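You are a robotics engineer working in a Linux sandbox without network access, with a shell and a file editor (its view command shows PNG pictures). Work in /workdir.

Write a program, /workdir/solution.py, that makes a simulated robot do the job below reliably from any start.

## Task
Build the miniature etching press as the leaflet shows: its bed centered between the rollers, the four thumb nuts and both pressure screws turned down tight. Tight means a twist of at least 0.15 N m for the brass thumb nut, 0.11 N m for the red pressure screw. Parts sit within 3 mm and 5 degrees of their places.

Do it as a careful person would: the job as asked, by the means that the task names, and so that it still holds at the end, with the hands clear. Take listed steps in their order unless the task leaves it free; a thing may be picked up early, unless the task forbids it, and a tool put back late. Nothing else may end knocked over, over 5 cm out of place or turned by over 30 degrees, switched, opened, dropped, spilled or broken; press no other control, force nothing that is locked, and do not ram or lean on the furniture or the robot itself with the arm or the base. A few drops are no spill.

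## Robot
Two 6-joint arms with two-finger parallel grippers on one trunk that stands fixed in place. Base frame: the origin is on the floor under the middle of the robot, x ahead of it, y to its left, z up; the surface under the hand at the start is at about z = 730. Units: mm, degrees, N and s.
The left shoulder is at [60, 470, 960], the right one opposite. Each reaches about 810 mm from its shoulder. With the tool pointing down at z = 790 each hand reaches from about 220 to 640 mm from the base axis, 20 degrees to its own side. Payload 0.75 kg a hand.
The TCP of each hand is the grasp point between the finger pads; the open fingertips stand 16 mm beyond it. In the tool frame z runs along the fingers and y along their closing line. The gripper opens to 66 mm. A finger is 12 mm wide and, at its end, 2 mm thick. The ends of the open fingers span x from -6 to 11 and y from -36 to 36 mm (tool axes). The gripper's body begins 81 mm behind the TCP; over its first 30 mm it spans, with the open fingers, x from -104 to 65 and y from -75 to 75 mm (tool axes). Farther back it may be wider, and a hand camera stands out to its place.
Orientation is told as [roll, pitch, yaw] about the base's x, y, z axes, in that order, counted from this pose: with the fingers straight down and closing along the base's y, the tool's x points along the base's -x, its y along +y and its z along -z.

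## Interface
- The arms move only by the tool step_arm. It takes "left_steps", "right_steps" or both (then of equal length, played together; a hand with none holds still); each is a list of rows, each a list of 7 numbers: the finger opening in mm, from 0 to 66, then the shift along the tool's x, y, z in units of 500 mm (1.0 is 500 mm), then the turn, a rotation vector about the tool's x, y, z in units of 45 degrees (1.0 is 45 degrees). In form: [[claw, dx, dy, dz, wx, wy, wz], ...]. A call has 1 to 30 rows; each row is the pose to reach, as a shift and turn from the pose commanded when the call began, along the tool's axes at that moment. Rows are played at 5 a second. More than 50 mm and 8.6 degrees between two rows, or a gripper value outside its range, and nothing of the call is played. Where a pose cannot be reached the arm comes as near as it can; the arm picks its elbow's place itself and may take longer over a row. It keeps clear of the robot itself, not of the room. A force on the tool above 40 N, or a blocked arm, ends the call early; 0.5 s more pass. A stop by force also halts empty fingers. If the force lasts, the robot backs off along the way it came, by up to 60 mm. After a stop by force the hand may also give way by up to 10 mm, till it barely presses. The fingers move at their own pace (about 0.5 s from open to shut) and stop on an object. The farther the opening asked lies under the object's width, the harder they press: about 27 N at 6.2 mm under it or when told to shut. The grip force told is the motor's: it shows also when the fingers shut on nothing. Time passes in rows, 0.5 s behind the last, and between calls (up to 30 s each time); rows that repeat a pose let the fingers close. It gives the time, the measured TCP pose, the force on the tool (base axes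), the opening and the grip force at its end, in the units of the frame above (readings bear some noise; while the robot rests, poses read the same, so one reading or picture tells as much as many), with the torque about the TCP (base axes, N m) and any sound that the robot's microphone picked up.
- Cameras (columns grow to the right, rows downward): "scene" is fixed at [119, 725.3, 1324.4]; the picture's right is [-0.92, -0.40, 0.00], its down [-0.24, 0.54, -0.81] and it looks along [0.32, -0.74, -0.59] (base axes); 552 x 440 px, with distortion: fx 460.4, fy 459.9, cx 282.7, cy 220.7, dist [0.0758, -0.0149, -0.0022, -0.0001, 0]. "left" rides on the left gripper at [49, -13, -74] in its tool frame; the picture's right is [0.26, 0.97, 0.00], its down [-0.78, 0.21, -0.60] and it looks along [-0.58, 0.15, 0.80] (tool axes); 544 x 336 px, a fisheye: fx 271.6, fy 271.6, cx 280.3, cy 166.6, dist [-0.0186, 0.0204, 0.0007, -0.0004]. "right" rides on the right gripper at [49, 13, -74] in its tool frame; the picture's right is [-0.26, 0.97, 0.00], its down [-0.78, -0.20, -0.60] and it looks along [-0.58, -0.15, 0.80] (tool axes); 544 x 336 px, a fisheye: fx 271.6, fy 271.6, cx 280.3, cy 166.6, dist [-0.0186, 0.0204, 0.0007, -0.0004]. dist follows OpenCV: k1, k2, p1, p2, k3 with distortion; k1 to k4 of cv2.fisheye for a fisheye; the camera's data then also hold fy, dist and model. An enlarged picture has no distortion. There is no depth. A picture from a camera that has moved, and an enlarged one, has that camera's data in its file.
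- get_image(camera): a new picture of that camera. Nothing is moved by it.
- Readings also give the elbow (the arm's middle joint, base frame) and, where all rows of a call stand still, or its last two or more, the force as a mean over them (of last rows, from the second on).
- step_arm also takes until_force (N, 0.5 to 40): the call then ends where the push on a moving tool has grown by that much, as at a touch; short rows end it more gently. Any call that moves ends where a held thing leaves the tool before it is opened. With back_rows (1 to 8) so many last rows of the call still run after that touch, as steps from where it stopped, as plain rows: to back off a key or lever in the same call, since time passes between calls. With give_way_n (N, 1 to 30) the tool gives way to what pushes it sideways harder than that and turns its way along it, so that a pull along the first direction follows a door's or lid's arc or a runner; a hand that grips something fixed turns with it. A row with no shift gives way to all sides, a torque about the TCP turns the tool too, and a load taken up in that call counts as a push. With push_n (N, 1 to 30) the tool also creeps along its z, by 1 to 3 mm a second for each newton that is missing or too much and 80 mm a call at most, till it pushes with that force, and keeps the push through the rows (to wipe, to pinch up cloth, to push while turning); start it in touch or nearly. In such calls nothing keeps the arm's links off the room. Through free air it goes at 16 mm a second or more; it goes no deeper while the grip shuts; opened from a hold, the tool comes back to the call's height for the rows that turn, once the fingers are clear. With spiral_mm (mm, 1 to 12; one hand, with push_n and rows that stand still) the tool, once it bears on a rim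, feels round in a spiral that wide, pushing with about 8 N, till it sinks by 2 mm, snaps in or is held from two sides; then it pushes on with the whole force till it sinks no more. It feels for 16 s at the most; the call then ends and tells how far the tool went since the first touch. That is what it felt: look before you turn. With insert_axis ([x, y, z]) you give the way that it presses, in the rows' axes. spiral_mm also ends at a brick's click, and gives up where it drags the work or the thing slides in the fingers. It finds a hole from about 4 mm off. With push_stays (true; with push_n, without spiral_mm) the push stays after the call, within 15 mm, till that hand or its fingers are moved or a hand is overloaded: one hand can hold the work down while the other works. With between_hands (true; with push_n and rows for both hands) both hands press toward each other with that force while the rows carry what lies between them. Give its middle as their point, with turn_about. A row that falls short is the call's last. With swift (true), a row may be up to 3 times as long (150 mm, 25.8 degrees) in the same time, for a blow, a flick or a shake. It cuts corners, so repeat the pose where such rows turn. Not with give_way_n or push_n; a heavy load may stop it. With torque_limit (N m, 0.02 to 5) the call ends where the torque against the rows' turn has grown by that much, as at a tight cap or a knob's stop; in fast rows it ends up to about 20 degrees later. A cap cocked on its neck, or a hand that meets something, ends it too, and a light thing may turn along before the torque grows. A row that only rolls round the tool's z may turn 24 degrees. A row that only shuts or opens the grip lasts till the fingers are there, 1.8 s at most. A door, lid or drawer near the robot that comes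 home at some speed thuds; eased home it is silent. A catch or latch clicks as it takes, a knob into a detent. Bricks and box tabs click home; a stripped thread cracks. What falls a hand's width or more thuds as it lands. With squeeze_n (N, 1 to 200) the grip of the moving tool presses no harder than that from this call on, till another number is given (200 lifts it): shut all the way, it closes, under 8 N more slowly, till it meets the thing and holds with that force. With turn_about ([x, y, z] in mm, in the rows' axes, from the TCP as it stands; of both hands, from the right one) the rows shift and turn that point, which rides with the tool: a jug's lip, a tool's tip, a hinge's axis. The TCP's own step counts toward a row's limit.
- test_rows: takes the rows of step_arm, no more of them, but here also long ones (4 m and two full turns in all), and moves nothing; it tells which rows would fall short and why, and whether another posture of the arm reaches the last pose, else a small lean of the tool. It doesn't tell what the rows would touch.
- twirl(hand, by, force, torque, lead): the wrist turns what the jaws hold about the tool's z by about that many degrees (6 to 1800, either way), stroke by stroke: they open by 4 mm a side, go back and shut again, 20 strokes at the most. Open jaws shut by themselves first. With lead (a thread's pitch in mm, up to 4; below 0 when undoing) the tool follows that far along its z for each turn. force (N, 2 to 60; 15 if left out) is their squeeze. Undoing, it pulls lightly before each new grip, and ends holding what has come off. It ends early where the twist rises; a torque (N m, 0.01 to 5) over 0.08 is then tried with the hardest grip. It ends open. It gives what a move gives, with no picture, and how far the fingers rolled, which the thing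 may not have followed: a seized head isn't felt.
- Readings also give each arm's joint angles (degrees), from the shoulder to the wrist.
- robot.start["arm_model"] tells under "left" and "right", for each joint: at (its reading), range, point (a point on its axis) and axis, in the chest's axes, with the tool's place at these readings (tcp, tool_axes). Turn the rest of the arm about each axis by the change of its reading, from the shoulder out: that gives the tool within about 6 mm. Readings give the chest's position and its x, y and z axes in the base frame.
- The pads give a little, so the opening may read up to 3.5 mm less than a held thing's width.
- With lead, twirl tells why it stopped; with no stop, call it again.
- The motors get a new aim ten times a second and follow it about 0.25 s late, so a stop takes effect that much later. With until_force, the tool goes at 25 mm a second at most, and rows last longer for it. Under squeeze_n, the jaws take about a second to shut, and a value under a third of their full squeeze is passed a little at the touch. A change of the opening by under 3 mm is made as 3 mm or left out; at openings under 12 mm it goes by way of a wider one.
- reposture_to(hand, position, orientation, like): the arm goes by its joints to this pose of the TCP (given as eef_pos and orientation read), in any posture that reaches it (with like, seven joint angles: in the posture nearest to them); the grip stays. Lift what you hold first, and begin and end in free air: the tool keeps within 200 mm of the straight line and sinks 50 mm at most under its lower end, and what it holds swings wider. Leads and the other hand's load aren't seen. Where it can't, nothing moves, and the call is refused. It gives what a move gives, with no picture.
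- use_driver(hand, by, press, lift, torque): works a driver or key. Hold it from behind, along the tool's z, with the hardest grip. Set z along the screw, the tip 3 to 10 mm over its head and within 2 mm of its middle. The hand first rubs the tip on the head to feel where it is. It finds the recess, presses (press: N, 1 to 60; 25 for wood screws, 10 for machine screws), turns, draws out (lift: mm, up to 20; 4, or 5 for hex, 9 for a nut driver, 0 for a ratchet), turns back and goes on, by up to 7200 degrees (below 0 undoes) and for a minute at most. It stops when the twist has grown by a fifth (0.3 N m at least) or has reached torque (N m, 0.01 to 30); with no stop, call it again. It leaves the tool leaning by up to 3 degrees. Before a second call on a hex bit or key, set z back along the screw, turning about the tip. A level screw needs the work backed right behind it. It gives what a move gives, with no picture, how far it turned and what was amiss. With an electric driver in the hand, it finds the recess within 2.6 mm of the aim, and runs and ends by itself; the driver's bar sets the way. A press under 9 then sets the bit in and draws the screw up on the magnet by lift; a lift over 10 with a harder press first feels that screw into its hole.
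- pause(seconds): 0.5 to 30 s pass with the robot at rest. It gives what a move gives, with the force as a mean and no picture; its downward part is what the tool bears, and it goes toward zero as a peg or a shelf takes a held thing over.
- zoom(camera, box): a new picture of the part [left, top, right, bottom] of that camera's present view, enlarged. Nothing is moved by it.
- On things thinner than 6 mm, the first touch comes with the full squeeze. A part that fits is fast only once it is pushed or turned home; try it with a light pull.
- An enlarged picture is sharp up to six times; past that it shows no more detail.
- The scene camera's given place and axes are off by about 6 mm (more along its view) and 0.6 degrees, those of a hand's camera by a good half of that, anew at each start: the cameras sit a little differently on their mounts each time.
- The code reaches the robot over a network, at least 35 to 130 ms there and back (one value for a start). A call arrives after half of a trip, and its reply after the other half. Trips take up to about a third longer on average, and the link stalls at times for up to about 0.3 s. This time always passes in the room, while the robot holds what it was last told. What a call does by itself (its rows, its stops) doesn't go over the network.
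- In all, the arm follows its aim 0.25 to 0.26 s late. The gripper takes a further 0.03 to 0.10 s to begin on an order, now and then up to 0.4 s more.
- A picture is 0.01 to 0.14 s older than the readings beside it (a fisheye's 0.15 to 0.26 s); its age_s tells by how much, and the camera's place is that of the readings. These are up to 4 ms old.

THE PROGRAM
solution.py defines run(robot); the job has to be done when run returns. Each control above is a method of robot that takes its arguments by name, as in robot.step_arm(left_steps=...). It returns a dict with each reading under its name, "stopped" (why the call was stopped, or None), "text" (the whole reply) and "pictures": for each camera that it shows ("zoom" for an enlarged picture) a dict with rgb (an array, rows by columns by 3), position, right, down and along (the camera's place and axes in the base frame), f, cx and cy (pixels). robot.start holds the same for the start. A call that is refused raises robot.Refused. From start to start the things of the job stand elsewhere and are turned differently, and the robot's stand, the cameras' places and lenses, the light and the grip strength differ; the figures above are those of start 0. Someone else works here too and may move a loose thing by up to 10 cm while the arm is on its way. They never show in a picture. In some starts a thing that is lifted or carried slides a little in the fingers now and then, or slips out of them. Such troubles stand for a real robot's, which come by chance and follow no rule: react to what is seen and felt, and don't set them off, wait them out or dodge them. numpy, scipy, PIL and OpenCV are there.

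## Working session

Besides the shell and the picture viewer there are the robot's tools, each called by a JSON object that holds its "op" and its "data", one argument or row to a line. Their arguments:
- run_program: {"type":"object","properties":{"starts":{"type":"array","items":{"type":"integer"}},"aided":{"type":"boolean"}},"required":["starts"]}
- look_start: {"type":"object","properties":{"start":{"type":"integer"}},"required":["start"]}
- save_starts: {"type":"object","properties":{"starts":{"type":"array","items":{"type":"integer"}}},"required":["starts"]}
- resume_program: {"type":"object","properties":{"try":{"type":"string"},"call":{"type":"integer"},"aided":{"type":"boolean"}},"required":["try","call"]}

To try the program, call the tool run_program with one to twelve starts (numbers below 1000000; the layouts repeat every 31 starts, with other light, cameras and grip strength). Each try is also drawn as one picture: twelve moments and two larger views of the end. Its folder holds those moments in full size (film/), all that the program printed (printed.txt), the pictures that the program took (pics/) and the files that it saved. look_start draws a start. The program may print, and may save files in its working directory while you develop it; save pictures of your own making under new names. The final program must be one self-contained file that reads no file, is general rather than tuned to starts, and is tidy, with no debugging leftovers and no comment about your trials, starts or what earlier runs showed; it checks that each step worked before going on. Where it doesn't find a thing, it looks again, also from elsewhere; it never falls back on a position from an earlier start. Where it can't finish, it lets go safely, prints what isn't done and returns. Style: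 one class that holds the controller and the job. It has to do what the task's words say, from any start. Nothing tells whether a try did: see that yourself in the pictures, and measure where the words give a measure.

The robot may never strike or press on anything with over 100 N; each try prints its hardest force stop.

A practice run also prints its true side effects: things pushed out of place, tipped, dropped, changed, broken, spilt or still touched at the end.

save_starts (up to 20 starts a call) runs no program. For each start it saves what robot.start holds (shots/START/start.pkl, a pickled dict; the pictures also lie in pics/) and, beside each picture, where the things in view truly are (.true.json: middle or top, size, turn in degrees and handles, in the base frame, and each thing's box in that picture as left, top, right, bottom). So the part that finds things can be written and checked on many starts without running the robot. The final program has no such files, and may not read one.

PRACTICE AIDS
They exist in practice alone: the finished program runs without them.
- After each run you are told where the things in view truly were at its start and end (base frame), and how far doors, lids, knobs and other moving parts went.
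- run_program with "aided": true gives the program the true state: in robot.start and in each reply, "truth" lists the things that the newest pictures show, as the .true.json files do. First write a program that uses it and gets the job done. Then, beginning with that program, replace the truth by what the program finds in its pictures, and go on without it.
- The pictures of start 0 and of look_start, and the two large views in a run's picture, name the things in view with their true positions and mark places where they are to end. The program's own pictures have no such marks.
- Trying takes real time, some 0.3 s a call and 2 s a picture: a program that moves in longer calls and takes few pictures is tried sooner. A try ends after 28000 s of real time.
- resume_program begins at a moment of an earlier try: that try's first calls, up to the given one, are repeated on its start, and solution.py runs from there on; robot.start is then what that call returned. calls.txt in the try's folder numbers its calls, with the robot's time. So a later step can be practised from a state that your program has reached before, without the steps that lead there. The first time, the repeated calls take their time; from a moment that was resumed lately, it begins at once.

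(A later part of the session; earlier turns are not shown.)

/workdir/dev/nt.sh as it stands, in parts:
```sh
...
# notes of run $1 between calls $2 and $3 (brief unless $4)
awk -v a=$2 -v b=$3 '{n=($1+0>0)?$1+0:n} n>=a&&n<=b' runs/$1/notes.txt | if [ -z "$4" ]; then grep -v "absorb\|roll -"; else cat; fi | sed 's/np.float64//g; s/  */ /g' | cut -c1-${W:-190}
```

{"op": "run_program", "data": {
  "starts": [200,201,202,203,204,205,206,207,209,210,214,216],
  "aided": true
}}

```text
start 200: the program ran to its end; ended at 2356 s after 1525 calls; force stops 0; side effects: none; picture: runs/068_start200/film.png
truly, at the start (base frame, mm): handwheel roller middle [415.0, -108.0, 755.0], turned -93.0 degrees; miniature press bed middle [449.0, 260.0, 734.0], turned -97.0 degrees; plain steel roller middle [484.0, -102.0, 755.0], turned -93.0 degrees; brass lower bearing middle [562.0, -19.0, 739.0], turned 61.0 degrees; black upper bearing middle [244.0, 203.0, 741.0], turned -141.0 degrees; press bridge middle [429.0, 444.0, 736.0], turned -27.0 degrees; brass lower bearing middle [720.0, 297.0, 739.0], turned 130.0 degrees; black upper bearing middle [234.0, 18.0, 741.0], turned -31.0 degrees; press bridge middle [295.0, 360.0, 736.0], turned 140.0 degrees; brass thumb nut middle [272.0, -37.0, 737.0], turned -81.0 degrees; brass thumb nut middle [293.0, -107.0, 737.0], turned 19.0 degrees; red pressure screw middle [473.0, -230.0, 758.0], turned -65.0 degrees; brass thumb nut middle [354.0, -193.0, 737.0], turned -59.0 degrees; brass thumb nut middle [222.0, -96.0, 737.0], turned -86.0 degrees; red pressure screw middle [495.0, -277.0, 758.0], turned -65.0 degrees; miniature press frame middle [415.0, 80.0, 782.0], turned -90.0 degrees
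truly, at the end (base frame, mm): handwheel roller middle [310.0, 47.0, 760.0], turned -86.0 degrees; miniature press bed middle [309.0, 57.0, 777.0], turned -86.0 degrees; plain steel roller middle [310.0, 57.0, 794.0], turned -86.0 degrees; brass lower bearing middle [313.0, 15.0, 757.0], turned -86.0 degrees; black upper bearing middle [307.0, 99.0, 797.0], turned 94.0 degrees; press bridge middle [313.0, 15.0, 818.0], turned -87.0 degrees; brass lower bearing middle [307.0, 99.0, 757.0], turned -86.0 degrees; black upper bearing middle [313.0, 15.0, 797.0], turned -85.0 degrees; press bridge middle [308.0, 98.0, 818.0], turned 94.0 degrees; brass thumb nut middle [283.0, 13.0, 829.0], turned -110.0 degrees; brass thumb nut middle [277.0, 97.0, 829.0], turned -29.0 degrees; red pressure screw middle [313.0, 15.0, 831.0], turned -1.0 degrees; brass thumb nut middle [343.0, 17.0, 829.0], turned 9.0 degrees; brass thumb nut middle [337.0, 101.0, 829.0], turned -32.0 degrees; red pressure screw middle [308.0, 98.0, 831.0], turned -144.0 degrees; screw block middle [484.0, -253.0, 741.0], turned -65.0 degrees
188 DROP lower bearing 10 [ 556. -149.  781.]
Setback: slip.
   found [ 562. -130.  739.] off 20 tilt 0
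354 DROP handwheel roller 4 [401. -68. 825.]
Setback: slip.
488 STOP step_arm stopped in row 17 (right hand): the held thing left the tool; the commanded pose is now the measured one
Setback: stopped in row 17 (right hand): the held thing left the tool; the commanded pose is now the measured one.
505 STOP step_arm stopped in row 8 (right hand): the held thing left the tool; the commanded pose is now the measured one
Setback: stopped in row 8 (right hand): the held thing left the tool; the commanded pose is now the measured one.
676 DROP bridge 12 [345. 280. 779.]
Setback: slip.
   found [333. 309. 738.] off 32 tilt 90
Setback: no bridge can be found.
810 DROP thumb nut 6 [280. -28. 863.]
Setback: slip.
   found [271. -47. 740.] off 21 tilt 90
Setback: there is no room for the fingers.
1284 DROP pressure screw 14 [ 458. -150.  812.]
Setback: slip.
   found [ 452. -327.  738.] off 178 tilt 73

start 201: the program ran to its end; ended at 1420 s after 963 calls; force stops 0; side effects: none; picture: runs/068_start201/film.png
truly, at the start (base frame, mm): handwheel roller middle [503.0, -116.0, 755.0], turned -78.0 degrees; miniature press bed middle [416.0, 201.0, 734.0], turned -88.0 degrees; plain steel roller middle [567.0, -93.0, 755.0], turned -78.0 degrees; brass lower bearing middle [689.0, 288.0, 739.0], turned 81.0 degrees; black upper bearing middle [295.0, 69.0, 741.0], turned 52.0 degrees; press bridge middle [446.0, 274.0, 736.0], turned -74.0 degrees; brass lower bearing middle [415.0, 399.0, 739.0], turned -142.0 degrees; black upper bearing middle [277.0, 241.0, 741.0], turned -57.0 degrees; press bridge middle [672.0, 417.0, 736.0], turned -94.0 degrees; brass thumb nut middle [263.0, 4.0, 737.0], turned -114.0 degrees; brass thumb nut middle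 [420.0, -42.0, 737.0], turned -127.0 degrees; red pressure screw middle [543.0, -246.0, 758.0], turned -104.0 degrees; brass thumb nut middle [415.0, -181.0, 737.0], turned -78.0 degrees; brass thumb nut middle [364.0, -134.0, 737.0], turned -63.0 degrees; red pressure screw middle [530.0, -297.0, 758.0], turned -104.0 degrees; miniature press frame middle [465.0, 80.0, 782.0], turned -90.0 degrees
truly, at the end (base frame, mm): 
106 DROP thumb nut 7 [301. -27. 835.]
Setback: slip.
   found [274. -12. 737.] off 31 tilt 0
131 DROP upper bearing 14 [397. 157. 868.]
Setback: slip.
   found [312. 237. 741.] off 117 tilt 180
Setback: the thumb nut is not where it was.
334 DROP lower bearing 8 [453. 307. 782.]
Setback: slip.
   found [442. 347. 739.] off 42 tilt 0
525 DROP bed 9 [409. 127. 840.]
Setback: slip.
   found [406. 139. 734.] off 13 tilt 0
Setback: the fingers met something.
Setback: the fingers met something.
Setback: the fingers met something.
Setback: the fingers met something.
Setback: the fingers met something.
Setback: the fingers met something.
Setback: the fingers met something.
Setback: the fingers met something.
Setback: the fingers met something.
Setback: the fingers met something.
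Setback: the fingers met something.
Setback: the fingers met something.
Stopped: the fingers met something. Not done: put in the upper bearing; put in the bridge; put in the bridge; check the bed; turn down a thumb nut; turn down a thumb nut; turn down a thumb nut; turn down a thumb nut; turn down a pressure screw; turn down a pressure screw.

start 202: the program ran to its end; ended at 2244 s after 1357 calls; force stops 0; side effects: none; picture: runs/068_start202/film.png
truly, at the start (base frame, mm): handwheel roller middle [495.0, -195.0, 755.0], turned -77.0 degrees; miniature press bed middle [563.0, 165.0, 734.0], turned 33.0 degrees; plain steel roller middle [559.0, -170.0, 755.0], turned -77.0 degrees; brass lower bearing middle [361.0, -58.0, 739.0], turned 11.0 degrees; black upper bearing middle [638.0, 311.0, 741.0], turned -79.0 degrees; press bridge middle [385.0, -110.0, 736.0], turned 97.0 degrees; brass lower bearing middle [442.0, 264.0, 739.0], turned 7.0 degrees; black upper bearing middle [443.0, 132.0, 741.0], turned -60.0 degrees; press bridge middle [490.0, 380.0, 736.0], turned 67.0 degrees; brass thumb nut middle [318.0, -47.0, 737.0], turned -127.0 degrees; brass thumb nut middle [389.0, -152.0, 737.0], turned -95.0 degrees; red pressure screw middle [480.0, -336.0, 758.0], turned -96.0 degrees; brass thumb nut middle [319.0, -191.0, 737.0], turned -87.0 degrees; brass thumb nut middle [414.0, -208.0, 737.0], turned -118.0 degrees; red pressure screw middle [475.0, -388.0, 758.0], turned -96.0 degrees; miniature press frame middle [515.0, -20.0, 782.0], turned -90.0 degrees
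truly, at the end (base frame, mm): handwheel roller middle [311.0, -28.0, 759.0], turned -89.0 degrees; miniature press bed middle [311.0, -19.0, 776.0], turned 92.0 degrees; plain steel roller middle [311.0, -20.0, 792.0], turned -88.0 degrees; black upper bearing middle [310.0, 23.0, 796.0], turned -89.0 degrees; press bridge middle [310.0, 23.0, 817.0], turned 92.0 degrees; brass lower bearing middle [311.0, 23.0, 756.0], turned 91.0 degrees; black upper bearing middle [312.0, -61.0, 796.0], turned -89.0 degrees; press bridge middle [311.0, -61.0, 817.0], turned 92.0 degrees; brass thumb nut middle [282.0, -62.0, 827.0], turned -179.0 degrees; brass thumb nut middle [340.0, 24.0, 828.0], turned 59.0 degrees; red pressure screw middle [311.0, -61.0, 830.0], turned -17.0 degrees; brass thumb nut middle [280.0, 22.0, 827.0], turned 176.0 degrees; brass thumb nut middle [342.0, -60.0, 828.0], turned 116.0 degrees; red pressure screw middle [309.0, 23.0, 830.0], turned -94.0 degrees; screw block middle [480.0, -363.0, 741.0], turned -97.0 degrees; roller rest middle [526.0, -178.0, 743.0], turned -77.0 degrees
Setback: the thumb nut is not where it was.
275 DROP handwheel roller 10 [ 429. -106.  829.]
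Setback: slip.
   found [413. -98. 746.] off 18 tilt 5
341 DROP bed 13 [483.  85. 788.]
Setback: slip.
   found [495. 105. 734.] off 24 tilt 0
406 DROP plain roller 12 [471. -87. 805.]
Setback: slip.
669 DROP thumb nut 7 [ 325. -108.  871.]
Setback: slip.
   found [ 312. -138.  740.] off 33 tilt 90
1145 DROP pressure screw 13 [ 454. -247.  813.]
Setback: slip.
   found [ 454. -307.  738.] off 60 tilt 73
Setback: there is no room for the fingers.

start 203: the program ran to its end; ended at 2248 s after 1435 calls; force stops 0; side effects: none; picture: runs/068_start203/film.png
truly, at the start (base frame, mm): handwheel roller middle [513.0, -171.0, 755.0], turned -90.0 degrees; miniature press bed middle [534.0, 159.0, 734.0], turned -91.0 degrees; plain steel roller middle [581.0, -161.0, 755.0], turned -90.0 degrees; brass lower bearing middle [658.0, 262.0, 739.0], turned 102.0 degrees; black upper bearing middle [594.0, 2.0, 741.0], turned 168.0 degrees; press bridge middle [528.0, 292.0, 736.0], turned 85.0 degrees; brass lower bearing middle [391.0, 267.0, 739.0], turned 175.0 degrees; black upper bearing middle [332.0, 78.0, 741.0], turned 12.0 degrees; press bridge middle [346.0, 354.0, 736.0], turned -85.0 degrees; brass thumb nut middle [289.0, -74.0, 737.0], turned -62.0 degrees; brass thumb nut middle [361.0, -156.0, 737.0], turned -106.0 degrees; red pressure screw middle [451.0, -321.0, 758.0], turned -103.0 degrees; brass thumb nut middle [270.0, -185.0, 737.0], turned 24.0 degrees; brass thumb nut middle [365.0, -249.0, 737.0], turned -122.0 degrees; red pressure screw middle [440.0, -372.0, 758.0], turned -103.0 degrees; roller rest middle [546.0, -159.0, 743.0], turned -90.0 degrees
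truly, at the end (base frame, mm): handwheel roller middle [319.0, -25.0, 760.0], turned -86.0 degrees; miniature press bed middle [318.0, -18.0, 777.0], turned -86.0 degrees; plain steel roller middle [318.0, -17.0, 794.0], turned -86.0 degrees; brass lower bearing middle [315.0, 25.0, 757.0], turned 94.0 degrees; black upper bearing middle [321.0, -59.0, 797.0], turned -86.0 degrees; press bridge middle [320.0, -59.0, 818.0], turned 94.0 degrees; brass lower bearing middle [321.0, -59.0, 757.0], turned 94.0 degrees; black upper bearing middle [315.0, 25.0, 797.0], turned 94.0 degrees; press bridge middle [315.0, 24.0, 818.0], turned -86.0 degrees; brass thumb nut middle [345.0, 27.0, 829.0], turned 42.0 degrees; brass thumb nut middle [285.0, 23.0, 829.0], turned 164.0 degrees; red pressure screw middle [320.0, -59.0, 831.0], turned -15.0 degrees; brass thumb nut middle [290.0, -61.0, 829.0], turned 17.0 degrees; brass thumb nut middle [350.0, -57.0, 829.0], turned -36.0 degrees; red pressure screw middle [315.0, 24.0, 831.0], turned 110.0 degrees; screw block middle [447.0, -347.0, 741.0], turned -102.0 degrees
100 STOP step_arm stopped in row 8 (left hand): the held thing left the tool; the commanded pose is now the measured one
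Setback: stopped in row 8 (left hand): the held thing left the tool; the commanded pose is now the measured one.
122 DROP upper bearing 4 [361. 120. 808.]
Setback: slip.
   found [351. 109. 740.] off 16 tilt 90
Setback: the grasp missed.
Setback: the grasp missed.
230 STOP step_arm stopped in row 16 (left hand): the held thing left the tool; the commanded pose is now the measured one
Setback: stopped in row 16 (left hand): the held thing left the tool; the commanded pose is now the measured one.
290 DROP thumb nut 14 [ 375. -136.  792.]
Setback: slip.
   found [ 357. -119.  737.] off 24 tilt 0
459 DROP handwheel roller 3 [ 476. -129.  795.]
Setback: slip.
559 DROP plain roller 7 [ 519. -115.  784.]
Setback: slip.
Setback: the upper bearing isn't down in its place.
1193 DROP pressure screw 14 [ 433. -251.  820.]
Setback: slip.
   found [ 434. -162.  738.] off 89 tilt 73

start 204: the program ran to its end; ended at 1761 s after 1245 calls; force stops 0; side effects: none; picture: runs/068_start204/film.png
truly, at the start (base frame, mm): handwheel roller middle [449.0, -106.0, 755.0], turned -63.0 degrees; miniature press bed middle [414.0, 252.0, 734.0], turned -101.0 degrees; plain steel roller middle [505.0, -66.0, 755.0], turned -63.0 degrees; brass lower bearing middle [335.0, 377.0, 739.0], turned -129.0 degrees; black upper bearing middle [275.0, 174.0, 741.0], turned -155.0 degrees; press bridge middle [621.0, 395.0, 736.0], turned -75.0 degrees; brass lower bearing middle [551.0, 291.0, 739.0], turned -5.0 degrees; black upper bearing middle [416.0, 485.0, 741.0], turned 173.0 degrees; press bridge middle [439.0, 373.0, 736.0], turned -135.0 degrees; brass thumb nut middle [306.0, -47.0, 737.0], turned -121.0 degrees; brass thumb nut middle [215.0, -85.0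, 737.0], turned -94.0 degrees; red pressure screw middle [452.0, -254.0, 758.0], turned -76.0 degrees; brass thumb nut middle [345.0, -137.0, 737.0], turned -108.0 degrees; brass thumb nut middle [351.0, -201.0, 737.0], turned -59.0 degrees; red pressure screw middle [464.0, -305.0, 758.0], turned -76.0 degrees; miniature press frame middle [415.0, 80.0, 782.0], turned -90.0 degrees
truly, at the end (base frame, mm): handwheel roller middle [311.0, 46.0, 760.0], turned -86.0 degrees; miniature press bed middle [309.0, 56.0, 777.0], turned -86.0 degrees; plain steel roller middle [310.0, 56.0, 794.0], turned -86.0 degrees; brass lower bearing middle [307.0, 98.0, 757.0], turned -86.0 degrees; black upper bearing middle [313.0, 15.0, 797.0], turned -86.0 degrees; press bridge middle [308.0, 98.0, 818.0], turned -86.0 degrees; brass lower bearing middle [313.0, 15.0, 757.0], turned 94.0 degrees; black upper bearing middle [307.0, 98.0, 797.0], turned 94.0 degrees; press bridge middle [312.0, 14.0, 818.0], turned -86.0 degrees; brass thumb nut middle [253.0, -17.0, 737.0], turned 147.0 degrees; brass thumb nut middle [337.0, 101.0, 829.0], turned -46.0 degrees; red pressure screw middle [452.0, -254.0, 758.0], turned -76.0 degrees; brass thumb nut middle [277.0, 96.0, 829.0], turned -137.0 degrees; brass thumb nut middle [343.0, 17.0, 829.0], turned 5.0 degrees; red pressure screw middle [464.0, -305.0, 758.0], turned -76.0 degrees; screw block middle [458.0, -280.0, 741.0], turned -76.0 degrees
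243 DROP handwheel roller 13 [381. -14. 866.]
Setback: slip.
   found [323. -25. 746.] off 60 tilt 5
316 DROP bed 4 [404. 202. 789.]
Setback: slip.
   found [409. 233. 734.] off 32 tilt 0
374 DROP plain roller 2 [476. -49. 802.]
Setback: slip.
442 DROP upper bearing 2 [277. 177. 838.]
Setback: slip.
   found [278. 176. 741.] off 2 tilt 0
Setback: the bridge is not where it was.
Setback: the thumb nut is out of reach.
Setback: the thumb nut is out of reach.
Setback: the thumb nut is out of reach.
Setback: the thumb nut is out of reach.
Setback: the thumb nut is out of reach.
Setback: there is no room for the fingers.
Setback: there is no room for the fingers.
Setback: the thumb nut is out of reach.
Setback: the thumb nut is out of reach.
Setback: the thumb nut is out of reach.
Setback: the thumb nut is out of reach.
Setback: there is no room for the fingers.
Stopped: there is no room for the fingers. Not done: turn down a thumb nut; turn down a pressure screw; turn down a pressure screw.

start 205: the program ran to its end; ended at 2130 s after 1333 calls; force stops 0; side effects: none; picture: runs/068_start205/film.png
truly, at the start (base frame, mm): handwheel roller middle [571.0, -124.0, 755.0], turned -97.0 degrees; miniature press bed middle [510.0, 218.0, 734.0], turned -71.0 degrees; plain steel roller middle [639.0, -122.0, 755.0], turned -97.0 degrees; brass lower bearing middle [550.0, 417.0, 739.0], turned -67.0 degrees; black upper bearing middle [663.0, 381.0, 741.0], turned -59.0 degrees; press bridge middle [446.0, 366.0, 736.0], turned 93.0 degrees; brass lower bearing middle [607.0, 326.0, 739.0], turned -1.0 degrees; black upper bearing middle [690.0, 285.0, 741.0], turned 43.0 degrees; press bridge middle [354.0, 158.0, 736.0], turned 137.0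 degrees; brass thumb nut middle [351.0, 88.0, 737.0], turned -77.0 degrees; brass thumb nut middle [436.0, -18.0, 737.0], turned 46.0 degrees; red pressure screw middle [460.0, -170.0, 739.0], turned -35.0 degrees; brass thumb nut middle [372.0, -127.0, 737.0], turned -70.0 degrees; brass thumb nut middle [351.0, -220.0, 737.0], turned -68.0 degrees; red pressure screw middle [466.0, -267.0, 758.0], turned -84.0 degrees; screw block middle [464.0, -241.0, 741.0], turned -85.0 degrees
truly, at the end (base frame, mm): handwheel roller middle [311.0, -31.0, 759.0], turned -85.0 degrees; miniature press bed middle [307.0, -23.0, 776.0], turned -85.0 degrees; plain steel roller middle [309.0, -22.0, 792.0], turned -85.0 degrees; brass lower bearing middle [307.0, 20.0, 756.0], turned -85.0 degrees; black upper bearing middle [313.0, -65.0, 796.0], turned -85.0 degrees; press bridge middle [313.0, -65.0, 817.0], turned 95.0 degrees; brass lower bearing middle [314.0, -65.0, 756.0], turned 95.0 degrees; black upper bearing middle [306.0, 19.0, 796.0], turned -85.0 degrees; press bridge middle [305.0, 19.0, 817.0], turned -85.0 degrees; brass thumb nut middle [343.0, -62.0, 828.0], turned -41.0 degrees; brass thumb nut middle [336.0, 22.0, 828.0], turned -117.0 degrees; red pressure screw middle [312.0, -65.0, 830.0], turned 157.0 degrees; brass thumb nut middle [276.0, 17.0, 827.0], turned 177.0 degrees; red pressure screw middle [305.0, 19.0, 830.0], turned 133.0 degrees; screw block middle [465.0, -240.0, 741.0], turned -82.0 degrees
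134 DROP thumb nut 7 [406.  27. 825.]
Setback: slip.
   found [370.  44. 740.] off 40 tilt 90
255 DROP lower bearing 4 [594. 276. 780.]
Setback: slip.
   found [605. 307. 739.] off 33 tilt 0
405 DROP bed 4 [490. 184. 776.]
Setback: slip.
   found [499. 207. 734.] off 25 tilt 0
462 DROP plain roller 13 [517. -56. 791.]
Setback: slip.
   found [415. -97. 743.] off 109 tilt 0
584 STOP step_arm stopped in row 13 (left hand): the held thing left the tool; the commanded pose is now the measured one
Setback: stopped in row 13 (left hand): the held thing left the tool; the commanded pose is now the measured one.
1055 DROP pressure screw 11 [ 405. -153.  812.]
Setback: slip.
   found [ 412. -142.  752.] off 13 tilt 180
Setback: there is no room for the fingers.
Setback: no pressure screw can be found.

start 206: the program ran to its end; ended at 2127 s after 1340 calls; force stops 0; side effects: none; picture: runs/068_start206/film.png
truly, at the start (base frame, mm): handwheel roller middle [504.0, -91.0, 755.0], turned -104.0 degrees; miniature press bed middle [389.0, 250.0, 734.0], turned -100.0 degrees; plain steel roller middle [572.0, -98.0, 755.0], turned -104.0 degrees; brass lower bearing middle [340.0, 374.0, 739.0], turned 38.0 degrees; black upper bearing middle [564.0, 381.0, 741.0], turned -131.0 degrees; press bridge middle [442.0, 409.0, 736.0], turned -95.0 degrees; brass lower bearing middle [574.0, 241.0, 739.0], turned 172.0 degrees; black upper bearing middle [630.0, 189.0, 741.0], turned 61.0 degrees; press bridge middle [453.0, 355.0, 736.0], turned -99.0 degrees; brass thumb nut middle [418.0, -99.0, 737.0], turned 178.0 degrees; brass thumb nut middle [375.0, -17.0, 737.0], turned -77.0 degrees; red pressure screw middle [546.0, -211.0, 739.0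], turned 171.0 degrees; brass thumb nut middle [311.0, -92.0, 737.0], turned 50.0 degrees; brass thumb nut middle [379.0, -139.0, 737.0], turned -57.0 degrees; red pressure screw middle [504.0, -316.0, 758.0], turned -100.0 degrees; miniature press frame middle [465.0, 80.0, 782.0], turned -90.0 degrees
truly, at the end (base frame, mm): handwheel roller middle [310.0, -21.0, 760.0], turned -86.0 degrees; miniature press bed middle [309.0, -11.0, 777.0], turned -86.0 degrees; plain steel roller middle [309.0, -11.0, 794.0], turned -86.0 degrees; brass lower bearing middle [306.0, 31.0, 757.0], turned 94.0 degrees; black upper bearing middle [312.0, -53.0, 797.0], turned -86.0 degrees; press bridge middle [305.0, 30.0, 818.0], turned -86.0 degrees; brass lower bearing middle [312.0, -53.0, 757.0], turned -85.0 degrees; black upper bearing middle [306.0, 30.0, 797.0], turned 95.0 degrees; press bridge middle [312.0, -53.0, 818.0], turned -87.0 degrees; brass thumb nut middle [276.0, 28.0, 829.0], turned 79.0 degrees; brass thumb nut middle [342.0, -51.0, 829.0], turned -15.0 degrees; red pressure screw middle [305.0, 30.0, 831.0], turned -121.0 degrees; brass thumb nut middle [282.0, -55.0, 829.0], turned 15.0 degrees; brass thumb nut middle [335.0, 33.0, 829.0], turned 98.0 degrees; red pressure screw middle [312.0, -53.0, 831.0], turned -27.0 degrees; screw block middle [510.0, -290.0, 741.0], turned -99.0 degrees
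145 DROP thumb nut 10 [418. -63. 830.]
Setback: slip.
   found [404. -47. 737.] off 21 tilt 0
253 DROP lower bearing 3 [559. 186. 788.]
Setback: slip.
   found [570. 223. 739.] off 39 tilt 0
366 DROP handwheel roller 11 [435. -49. 850.]
Setback: slip.
   found [453. -53. 746.] off 18 tilt 5
467 DROP plain roller 4 [525. -74. 782.]
Setback: slip.
Setback: the plain roller isn't down in its place.
684 STOP step_arm stopped in row 8 (left hand): the held thing left the tool; the commanded pose is now the measured one
Setback: stopped in row 8 (left hand): the held thing left the tool; the commanded pose is now the measured one.
703 DROP bridge 3 [473. 308. 780.]
Setback: slip.
   found [468. 339. 735.] off 32 tilt 0
Setback: the thumb nut is not where it was.

start 207: the program ran to its end; ended at 2257 s after 1422 calls; force stops 0; side effects: none; picture: runs/068_start207/film.png
truly, at the start (base frame, mm): handwheel roller middle [445.0, -156.0, 755.0], turned -90.0 degrees; miniature press bed middle [427.0, 219.0, 734.0], turned -105.0 degrees; plain steel roller middle [513.0, -147.0, 755.0], turned -90.0 degrees; brass lower bearing middle [415.0, -55.0, 739.0], turned -78.0 degrees; black upper bearing middle [531.0, 437.0, 741.0], turned -170.0 degrees; press bridge middle [273.0, 245.0, 736.0], turned -40.0 degrees; brass lower bearing middle [563.0, 346.0, 739.0], turned -170.0 degrees; black upper bearing middle [472.0, 441.0, 741.0], turned -6.0 degrees; press bridge middle [430.0, 351.0, 736.0], turned -166.0 degrees; brass thumb nut middle [255.0, -25.0, 737.0], turned 99.0 degrees; brass thumb nut middle [249.0, -90.0, 737.0], turned -60.0 degrees; red pressure screw middle [389.0, -205.0, 739.0], turned -48.0 degrees; brass thumb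 nut middle [308.0, -144.0, 737.0], turned -56.0 degrees; brass thumb nut middle [243.0, -141.0, 737.0], turned -42.0 degrees; red pressure screw middle [488.0, -320.0, 758.0], turned -80.0 degrees; miniature press frame middle [415.0, 80.0, 782.0], turned -90.0 degrees
truly, at the end (base frame, mm): handwheel roller middle [323.0, -24.0, 760.0], turned -85.0 degrees; miniature press bed middle [320.0, -16.0, 777.0], turned -85.0 degrees; plain steel roller middle [321.0, -15.0, 794.0], turned -85.0 degrees; black upper bearing middle [326.0, -57.0, 797.0], turned 95.0 degrees; press bridge middle [326.0, -58.0, 818.0], turned 96.0 degrees; brass lower bearing middle [318.0, 27.0, 757.0], turned -85.0 degrees; black upper bearing middle [318.0, 26.0, 797.0], turned -85.0 degrees; press bridge middle [318.0, 26.0, 818.0], turned -85.0 degrees; brass thumb nut middle [356.0, -55.0, 829.0], turned 44.0 degrees; brass thumb nut middle [296.0, -60.0, 829.0], turned -157.0 degrees; red pressure screw middle [326.0, -58.0, 831.0], turned 103.0 degrees; brass thumb nut middle [348.0, 29.0, 829.0], turned 96.0 degrees; brass thumb nut middle [288.0, 23.0, 829.0], turned 99.0 degrees; red pressure screw middle [318.0, 26.0, 831.0], turned 68.0 degrees; screw block middle [483.0, -295.0, 741.0], turned -81.0 degrees; roller rest middle [494.0, -137.0, 743.0], turned -92.0 degrees
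134 DROP lower bearing 14 [ 447. -202.  810.]
Setback: slip.
   found [ 516. -243.  739.] off 80 tilt 0
Setback: there is no room for the fingers.
387 DROP bed 10 [411. 131. 822.]
Setback: slip.
   found [415. 145. 734.] off 14 tilt 0
454 DROP plain roller 10 [441. -86. 835.]
Setback: slip.
Setback: the upper bearing is not where it was.
639 DROP bridge 4 [289. 214. 815.]
Setback: slip.
   found [266. 246. 735.] off 39 tilt 0
Setback: there is no room for the fingers.
672 STOP step_arm stopped in row 8 (left hand): the held thing left the tool; the commanded pose is now the measured one
Setback: stopped in row 8 (left hand): the held thing left the tool; the commanded pose is now the measured one.
1155 DROP pressure screw 12 [ 449. -210.  805.]
Setback: slip.
   found [ 581. -211.  738.] off 132 tilt 73

start 209: the program ran to its end; ended at 2229 s after 1424 calls; force stops 0; side effects: none; picture: runs/068_start209/film.png
truly, at the start (base frame, mm): handwheel roller middle [505.0, -46.0, 755.0], turned -77.0 degrees; miniature press bed middle [534.0, 289.0, 734.0], turned -81.0 degrees; plain steel roller middle [569.0, -22.0, 755.0], turned -77.0 degrees; brass lower bearing middle [462.0, 373.0, 739.0], turned -161.0 degrees; black upper bearing middle [624.0, 135.0, 741.0], turned 136.0 degrees; press bridge middle [346.0, 422.0, 736.0], turned -144.0 degrees; brass lower bearing middle [623.0, 209.0, 739.0], turned 102.0 degrees; black upper bearing middle [300.0, 351.0, 741.0], turned 80.0 degrees; press bridge middle [539.0, 416.0, 736.0], turned -160.0 degrees; brass thumb nut middle [383.0, -19.0, 737.0], turned 126.0 degrees; brass thumb nut middle [320.0, -2.0, 737.0], turned -40.0 degrees; red pressure screw middle [486.0, -213.0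, 758.0], turned -52.0 degrees; brass thumb nut middle [343.0, -64.0, 737.0], turned -58.0 degrees; brass thumb nut middle [266.0, -82.0, 737.0], turned -99.0 degrees; red pressure screw middle [518.0, -254.0, 758.0], turned -52.0 degrees; miniature press frame middle [465.0, 130.0, 782.0], turned -90.0 degrees
truly, at the end (base frame, mm): handwheel roller middle [327.0, -28.0, 760.0], turned -86.0 degrees; miniature press bed middle [327.0, -19.0, 777.0], turned -86.0 degrees; plain steel roller middle [325.0, -19.0, 794.0], turned -86.0 degrees; brass lower bearing middle [323.0, 23.0, 757.0], turned -86.0 degrees; black upper bearing middle [329.0, -61.0, 797.0], turned 93.0 degrees; press bridge middle [322.0, 23.0, 818.0], turned -86.0 degrees; brass lower bearing middle [329.0, -60.0, 757.0], turned 94.0 degrees; black upper bearing middle [323.0, 23.0, 797.0], turned -86.0 degrees; press bridge middle [329.0, -61.0, 818.0], turned -86.0 degrees; brass thumb nut middle [359.0, -58.0, 829.0], turned -174.0 degrees; brass thumb nut middle [293.0, 21.0, 829.0], turned -154.0 degrees; red pressure screw middle [329.0, -61.0, 831.0], turned 8.0 degrees; brass thumb nut middle [352.0, 26.0, 829.0], turned 64.0 degrees; brass thumb nut middle [299.0, -63.0, 829.0], turned -95.0 degrees; red pressure screw middle [322.0, 23.0, 831.0], turned 159.0 degrees; screw block middle [502.0, -234.0, 741.0], turned -52.0 degrees
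163 DROP thumb nut 12 [ 417. -105.  776.]
Setback: slip.
   found [397. -81. 737.] off 31 tilt 0
Setback: there is no room for the fingers.
478 DROP bed 6 [517. 215. 785.]
Setback: slip.
   found [522. 250. 734.] off 35 tilt 0
573 DROP upper bearing 14 [383. 223. 786.]
Setback: slip.
   found [371. 227. 740.] off 14 tilt 90
Setback: the upper bearing is not where it was.
774 DROP bridge 2 [540. 379. 778.]
Setback: slip.
   found [532. 418. 735.] off 39 tilt 0
1178 DROP pressure screw 3 [ 495. -215.  819.]
Setback: slip.
   found [554. -88. 738.] off 141 tilt 73
Setback: the pressure screw is out of reach.

start 210: the program ran to its end; ended at 2860 s after 2522 calls; force stops 0; side effects: none; picture: runs/068_start210/film.png
truly, at the start (base frame, mm): handwheel roller middle [627.0, -179.0, 755.0], turned -67.0 degrees; miniature press bed middle [550.0, 184.0, 734.0], turned -87.0 degrees; plain steel roller middle [685.0, -143.0, 755.0], turned -67.0 degrees; brass lower bearing middle [668.0, 251.0, 739.0], turned -118.0 degrees; black upper bearing middle [714.0, 363.0, 741.0], turned -88.0 degrees; press bridge middle [414.0, 99.0, 736.0], turned 23.0 degrees; brass lower bearing middle [465.0, 265.0, 739.0], turned -158.0 degrees; black upper bearing middle [647.0, 355.0, 741.0], turned -139.0 degrees; press bridge middle [395.0, 18.0, 736.0], turned 73.0 degrees; brass thumb nut middle [422.0, -81.0, 737.0], turned -151.0 degrees; brass thumb nut middle [369.0, -38.0, 737.0], turned -92.0 degrees; red pressure screw middle [553.0, -320.0, 758.0], turned -114.0 degrees; brass thumb nut middle [507.0, -85.0, 737.0], turned -67.0 degrees; brass thumb nut middle [495.0, -185.0, 737.0], turned -93.0 degrees; red pressure screw middle [533.0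, -367.0, 758.0], turned -114.0 degrees; miniature press frame middle [565.0, 30.0, 782.0], turned -90.0 degrees
truly, at the end (base frame, mm): handwheel roller middle [373.0, 17.0, 759.0], turned -89.0 degrees; miniature press bed middle [372.0, 28.0, 776.0], turned -89.0 degrees; plain steel roller middle [372.0, 28.0, 793.0], turned -89.0 degrees; brass lower bearing middle [372.0, 69.0, 756.0], turned -89.0 degrees; black upper bearing middle [372.0, 70.0, 796.0], turned 91.0 degrees; press bridge middle [297.0, 43.0, 785.0], turned 47.0 degrees; black upper bearing middle [373.0, -15.0, 796.0], turned -89.0 degrees; press bridge middle [373.0, -14.0, 817.0], turned 91.0 degrees; brass thumb nut middle [422.0, -81.0, 737.0], turned -151.0 degrees; brass thumb nut middle [412.0, -129.0, 740.0], turned -47.0 degrees; red pressure screw middle [553.0, -320.0, 758.0], turned -114.0 degrees; brass thumb nut middle [507.0, -85.0, 737.0], turned -67.0 degrees; brass thumb nut middle [495.0, -185.0, 737.0], turned -93.0 degrees; red pressure screw middle [533.0, -367.0, 758.0], turned -114.0 degrees; screw block middle [543.0, -344.0, 741.0], turned -114.0 degrees
101 DROP thumb nut 10 [ 424. -134.  770.]
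Setback: slip.
   found [ 408. -126.  740.] off 18 tilt 90
126 DROP bridge 14 [484. 226. 782.]
Setback: slip.
749 DROP bed 13 [486. 122. 860.]
Setback: slip.
   found [502. 146. 734.] off 29 tilt 0
Setback: the part has slipped.
843 DROP plain roller 2 [ 685. -143.  863.]
Setback: slip.
923 DROP upper bearing 4 [624. 313. 780.]
Setback: slip.
   found [634. 347. 741.] off 36 tilt 0
Setback: the bridge is not where it was.
Setback: no bridge can be found.
Setback: no bridge can be found.
Setback: no bridge can be found.
Setback: no bridge can be found.
Setback: no bridge can be found.
Setback: no bridge can be found.
Setback: no bridge can be found.
Setback: no bridge can be found.
Setback: no bridge can be found.
Setback: no bridge can be found.
Setback: no bridge can be found.
Stopped: no bridge can be found. Not done: put in the bridge; check the bed; turn down a thumb nut; turn down a thumb nut; turn down a thumb nut; turn down a thumb nut; turn down a pressure screw; turn down a pressure screw.

start 214: the program ran to its end; ended at 2142 s after 1299 calls; force stops 0; side effects: none; picture: runs/068_start214/film.png
truly, at the start (base frame, mm): handwheel roller middle [563.0, -209.0, 755.0], turned -108.0 degrees; miniature press bed middle [617.0, 95.0, 734.0], turned -91.0 degrees; plain steel roller middle [631.0, -220.0, 755.0], turned -108.0 degrees; brass lower bearing middle [432.0, -64.0, 739.0], turned 52.0 degrees; black upper bearing middle [681.0, 185.0, 741.0], turned -7.0 degrees; press bridge middle [544.0, 301.0, 736.0], turned 144.0 degrees; brass lower bearing middle [390.0, 168.0, 739.0], turned 159.0 degrees; black upper bearing middle [610.0, 266.0, 741.0], turned -120.0 degrees; press bridge middle [508.0, 178.0, 736.0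], turned 105.0 degrees; brass thumb nut middle [456.0, -113.0, 737.0], turned -102.0 degrees; brass thumb nut middle [490.0, -182.0, 737.0], turned 19.0 degrees; red pressure screw middle [626.0, -343.0, 758.0], turned -102.0 degrees; brass thumb nut middle [403.0, -149.0, 737.0], turned -106.0 degrees; brass thumb nut middle [378.0, -204.0, 737.0], turned -73.0 degrees; red pressure screw middle [615.0, -394.0, 758.0], turned -102.0 degrees; roller rest middle [599.0, -207.0, 743.0], turned -108.0 degrees
truly, at the end (base frame, mm): handwheel roller middle [356.0, 12.0, 758.0], turned -90.0 degrees; miniature press bed middle [356.0, 21.0, 776.0], turned -90.0 degrees; plain steel roller middle [355.0, 20.0, 792.0], turned -90.0 degrees; black upper bearing middle [355.0, -21.0, 796.0], turned 90.0 degrees; press bridge middle [355.0, 63.0, 817.0], turned 90.0 degrees; brass lower bearing middle [356.0, 63.0, 756.0], turned -90.0 degrees; black upper bearing middle [355.0, 63.0, 796.0], turned -90.0 degrees; press bridge middle [355.0, -21.0, 817.0], turned 90.0 degrees; brass thumb nut middle [325.0, -21.0, 827.0], turned 62.0 degrees; brass thumb nut middle [385.0, 63.0, 828.0], turned -117.0 degrees; red pressure screw middle [354.0, -21.0, 830.0], turned -74.0 degrees; brass thumb nut middle [325.0, 63.0, 827.0], turned -146.0 degrees; brass thumb nut middle [385.0, -21.0, 828.0], turned -5.0 degrees; red pressure screw middle [355.0, 63.0, 830.0], turned 86.0 degrees; screw block middle [620.0, -370.0, 741.0], turned -103.0 degrees; roller rest middle [597.0, -206.0, 743.0], turned -108.0 degrees
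263 DROP handwheel roller 12 [ 504. -109.  806.]
Setback: slip.
   found [ 524. -133.  746.] off 31 tilt 5
Setback: the plain roller isn't down in its place.
433 DROP upper bearing 7 [568. 190. 782.]
Setback: slip.
   found [561. 233. 744.] off 43 tilt 90
Setback: there is no room for the fingers.
681 DROP thumb nut 9 [447. -53. 862.]
Setback: slip.
   found [451. -75. 737.] off 23 tilt 0
711 DROP thumb nut 12 [443. -20. 874.]
Setback: slip.
   found [507. -81. 740.] off 89 tilt 90
1053 DROP pressure screw 12 [ 582. -269.  813.]
Setback: slip.
   found [ 731. -370.  738.] off 180 tilt 73

start 216: the program ran to its end; ended at 2245 s after 1407 calls; force stops 0; side effects: none; picture: runs/068_start216/film.png
truly, at the start (base frame, mm): handwheel roller middle [569.0, -89.0, 755.0], turned -91.0 degrees; miniature press bed middle [483.0, 301.0, 734.0], turned -59.0 degrees; plain steel roller middle [637.0, -80.0, 755.0], turned -91.0 degrees; brass lower bearing middle [528.0, 418.0, 739.0], turned -101.0 degrees; black upper bearing middle [351.0, 354.0, 741.0], turned -2.0 degrees; press bridge middle [434.0, 527.0, 736.0], turned 89.0 degrees; brass lower bearing middle [618.0, 264.0, 739.0], turned -164.0 degrees; black upper bearing middle [369.0, 452.0, 741.0], turned 92.0 degrees; press bridge middle [639.0, 367.0, 736.0], turned 54.0 degrees; brass thumb nut middle [495.0, -33.0, 737.0], turned -102.0 degrees; brass thumb nut middle [481.0, 28.0, 737.0], turned -121.0 degrees; red pressure screw middle [516.0, -103.0, 739.0], turned 114.0 degrees; brass thumb nut middle [371.0, -121.0, 737.0], turned 76.0 degrees; brass thumb nut middle [438.0, -44.0, 737.0], turned -169.0 degrees; red pressure screw middle [495.0, -296.0, 739.0],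 turned 75.0 degrees; miniature press frame middle [515.0, 130.0, 782.0], turned -90.0 degrees
truly, at the end (base frame, mm): handwheel roller middle [319.0, -24.0, 759.0], turned -83.0 degrees; miniature press bed middle [317.0, -16.0, 776.0], turned 97.0 degrees; plain steel roller middle [317.0, -16.0, 793.0], turned -83.0 degrees; brass lower bearing middle [313.0, 27.0, 756.0], turned -83.0 degrees; black upper bearing middle [322.0, -57.0, 796.0], turned -83.0 degrees; press bridge middle [313.0, 26.0, 817.0], turned 97.0 degrees; black upper bearing middle [312.0, 26.0, 796.0], turned 97.0 degrees; press bridge middle [322.0, -57.0, 817.0], turned 97.0 degrees; brass thumb nut middle [352.0, -53.0, 828.0], turned -29.0 degrees; brass thumb nut middle [341.0, 30.0, 828.0], turned 161.0 degrees; red pressure screw middle [312.0, 26.0, 830.0], turned 55.0 degrees; brass thumb nut middle [282.0, 23.0, 827.0], turned -21.0 degrees; brass thumb nut middle [292.0, -61.0, 827.0], turned -109.0 degrees; red pressure screw middle [322.0, -57.0, 830.0], turned 48.0 degrees; screw block middle [486.0, -137.0, 741.0], turned -85.0 degrees
119 STOP step_arm stopped in row 2 (left hand): the held thing left the tool; the commanded pose is now the measured one
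Setback: stopped in row 2 (left hand): the held thing left the tool; the commanded pose is now the measured one.
Setback: the frame's way isn't clear.
Setback: the fingers met something.
222 DROP thumb nut 6 [442. -92. 803.]
Setback: slip.
   found [ 364. -125.  737.] off 85 tilt 0
341 DROP lower bearing 12 [555. 157. 780.]
Setback: slip.
   found [575. 185. 739.] off 34 tilt 0
551 DROP plain roller 2 [609. -65. 786.]
Setback: slip.
614 DROP upper bearing 10 [404. 254. 785.]
Setback: slip.
   found [386. 287. 741.] off 38 tilt 0
713 DROP bridge 12 [588. 229. 778.]
Setback: slip.
   found [604. 263. 735.] off 38 tilt 0
Setback: the pressure screw is out of reach.
```

```bash
cd /workdir; grep -n "FAILED\|DROP\|-- take\|MARK" runs/068_start201/notes.txt | sed 's/np.float64//g; s/  */ /g' | cut -c1-170 | sed -n 1,62p
```

```text
16:39 ==== MARK calibrate t 39.1
53:91 ==== MARK survey t 95.4
54:91 -- take right thumb nut [264.6 1.12 737. ] cost 0.0 tilt 0 t 95.4
71:106 #### DROP thumb nut row 7 [301.38 -26.61 835.35]
72:107 ==== MARK dropped t 121.3
73:107 !!!! FAILED RuntimeError('slip') t 121.3 ['place_frame', 'bring_frame', 'relay', 'put_aside', 'put_aside', 'travel', 'swing', 'carry', 'carry', 'glide', 'play']
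77:115 -- take left upper bearing [296.79 66.14 741. ] cost 0.0 tilt 0 t 129.7
91:131 #### DROP upper bearing row 14 [397.02 156.67 868.25]
92:132 ==== MARK dropped t 159.1
93:132 !!!! FAILED RuntimeError('slip') t 159.1 ['place_frame', 'bring_frame', 'relay', 'put_aside', 'put_aside', 'travel', 'swing', 'carry', 'carry', 'glide', 'play']
116:216 -- take right thumb nut [420.91 -48.34 737. ] cost 0.0 tilt 0 t 267.3
141:248 -- take right thumb nut [273.97 -11.62 737. ] cost 0.0 tilt 0 t 323.1
146:255 !!!! FAILED RuntimeError('the thumb nut is not where it was') t 334.3 ['place_frame', 'bring_frame', 'relay', 'take', 'take', 'grip', 'close_in']
150:263 -- take right thumb nut [253.23 -99.05 737. ] cost 0.0 tilt 0 t 345.9
183:319 ==== MARK place_frame t 437.4
184:319 -- take left lower bearing [415.76 397.08 739. ] cost 1.2 tilt 10 t 437.4
197:334 #### DROP lower bearing row 8 [452.57 307.17 782.18]
198:335 ==== MARK dropped t 463.7
199:335 !!!! FAILED RuntimeError('slip') t 463.7 ['lay', 'insert', 'insert', 'travel', 'swing', 'carry', 'carry', 'glide', 'play']
203:343 -- take left lower bearing [441.64 347.39 739. ] cost 1.2 tilt 10 t 474.7
234:381 ==== MARK lay lower bearing t 538.9
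235:381 -- take left lower bearing [690.75 289.92 739. ] cost 4.5 tilt 30 t 538.9
257:409 -- take left lower bearing [439.32 421.04 739. ] cost 0.1 tilt 0 t 585.3
309:475 ==== MARK lay lower bearing t 680.9
310:475 -- take right handwheel roller [ 499.08 -106.16 755. ] cost 0.2 tilt 10 t 680.9
341:509 ==== MARK lay handwheel roller t 733.8
342:509 -- take left bed [418.45 199.65 734. ] cost 0.6 tilt 10 t 733.8
355:525 #### DROP bed row 9 [408.82 126.82 839.91]
356:526 ==== MARK dropped t 760.9
357:526 !!!! FAILED RuntimeError('slip') t 760.9 ['lay', 'insert', 'insert', 'travel', 'swing', 'carry', 'carry', 'glide', 'play']
361:534 -- take left bed [406.06 139.25 734. ] cost 0.6 tilt 10 t 769.6
392:564 ==== MARK lay bed t 814.9
393:564 -- take right plain roller [569.77 -95.01 755. ] cost 1.2 tilt 20 t 814.9
424:599 ==== MARK lay plain roller t 872.1
425:599 -- take left upper bearing [278.15 238.1 741. ] cost 1.4 tilt 10 t 872.1
459:637 ==== MARK lay upper bearing t 931.4
464:645 ==== MARK recheck plain roller t 940.9
465:645 -- take left upper bearing [312.03 237.08 741. ] cost 57.3 tilt 50 t 940.9
475:658 !!!! FAILED RuntimeError('the fingers met something') t 964.4 ['lay', 'fetch', 'relay', 'take', 'take', 'grip', 'close_in']
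477:661 -- take left upper bearing [319.34 232.5 741. ] cost 57.1 tilt 50 t 971.9
487:672 !!!! FAILED RuntimeError('the fingers met something') t 991.0 ['lay', 'fetch', 'relay', 'take', 'take', 'grip', 'close_in']
491:679 -- take left upper bearing [319.41 232.32 741. ] cost 57.0 tilt 50 t 1002.3
501:690 !!!! FAILED RuntimeError('the fingers met something') t 1021.9 ['lay', 'fetch', 'relay', 'take', 'take', 'grip', 'close_in']
503:693 -- take left upper bearing [319.51 233.76 741. ] cost 57.1 tilt 50 t 1029.6
513:703 !!!! FAILED RuntimeError('the fingers met something') t 1047.3 ['lay', 'fetch', 'relay', 'take', 'take', 'grip', 'close_in']
539:746 -- take left upper bearing [323.62 232.03 741. ] cost 56.9 tilt 50 t 1093.6
549:759 !!!! FAILED RuntimeError('the fingers met something') t 1117.4 ['lay', 'fetch', 'relay', 'take', 'take', 'grip', 'close_in']
553:766 -- take left upper bearing [321.32 234. 741. ] cost 56.9 tilt 50 t 1129.5
563:777 !!!! FAILED RuntimeError('the fingers met something') t 1148.9 ['lay', 'fetch', 'relay', 'take', 'take', 'grip', 'close_in']
565:780 -- take left upper bearing [319.97 233.45 741. ] cost 57.1 tilt 50 t 1156.4
575:791 !!!! FAILED RuntimeError('the fingers met something') t 1175.4 ['lay', 'fetch', 'relay', 'take', 'take', 'grip', 'close_in']
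601:835 -- take left upper bearing [324.83 230.59 741. ] cost 57.3 tilt 50 t 1222.6
611:848 !!!! FAILED RuntimeError('the fingers met something') t 1246.7 ['lay', 'fetch', 'relay', 'take', 'take', 'grip', 'close_in']
615:855 -- take left upper bearing [321.63 233.74 741. ] cost 57.4 tilt 50 t 1257.9
625:866 !!!! FAILED RuntimeError('the fingers met something') t 1277.7 ['lay', 'fetch', 'relay', 'take', 'take', 'grip', 'close_in']
627:869 -- take left upper bearing [320.18 233.7 741. ] cost 57.4 tilt 50 t 1285.3
637:880 !!!! FAILED RuntimeError('the fingers met something') t 1304.4 ['lay', 'fetch', 'relay', 'take', 'take', 'grip', 'close_in']
664:925 -- take left upper bearing [325.16 231.12 741. ] cost 57.3 tilt 50 t 1352.0
674:938 !!!! FAILED RuntimeError('the fingers met something') t 1376.3 ['lay', 'fetch', 'relay', 'take', 'take', 'grip', 'close_in']
678:945 -- take left upper bearing [322.27 234.11 741. ] cost 57.3 tilt 50 t 1387.5
688:956 !!!! FAILED RuntimeError('the fingers met something') t 1407.3 ['lay', 'fetch', 'relay', 'take', 'take', 'grip', 'close_in']
690:960 ==== MARK withdraw t 1417.0
```

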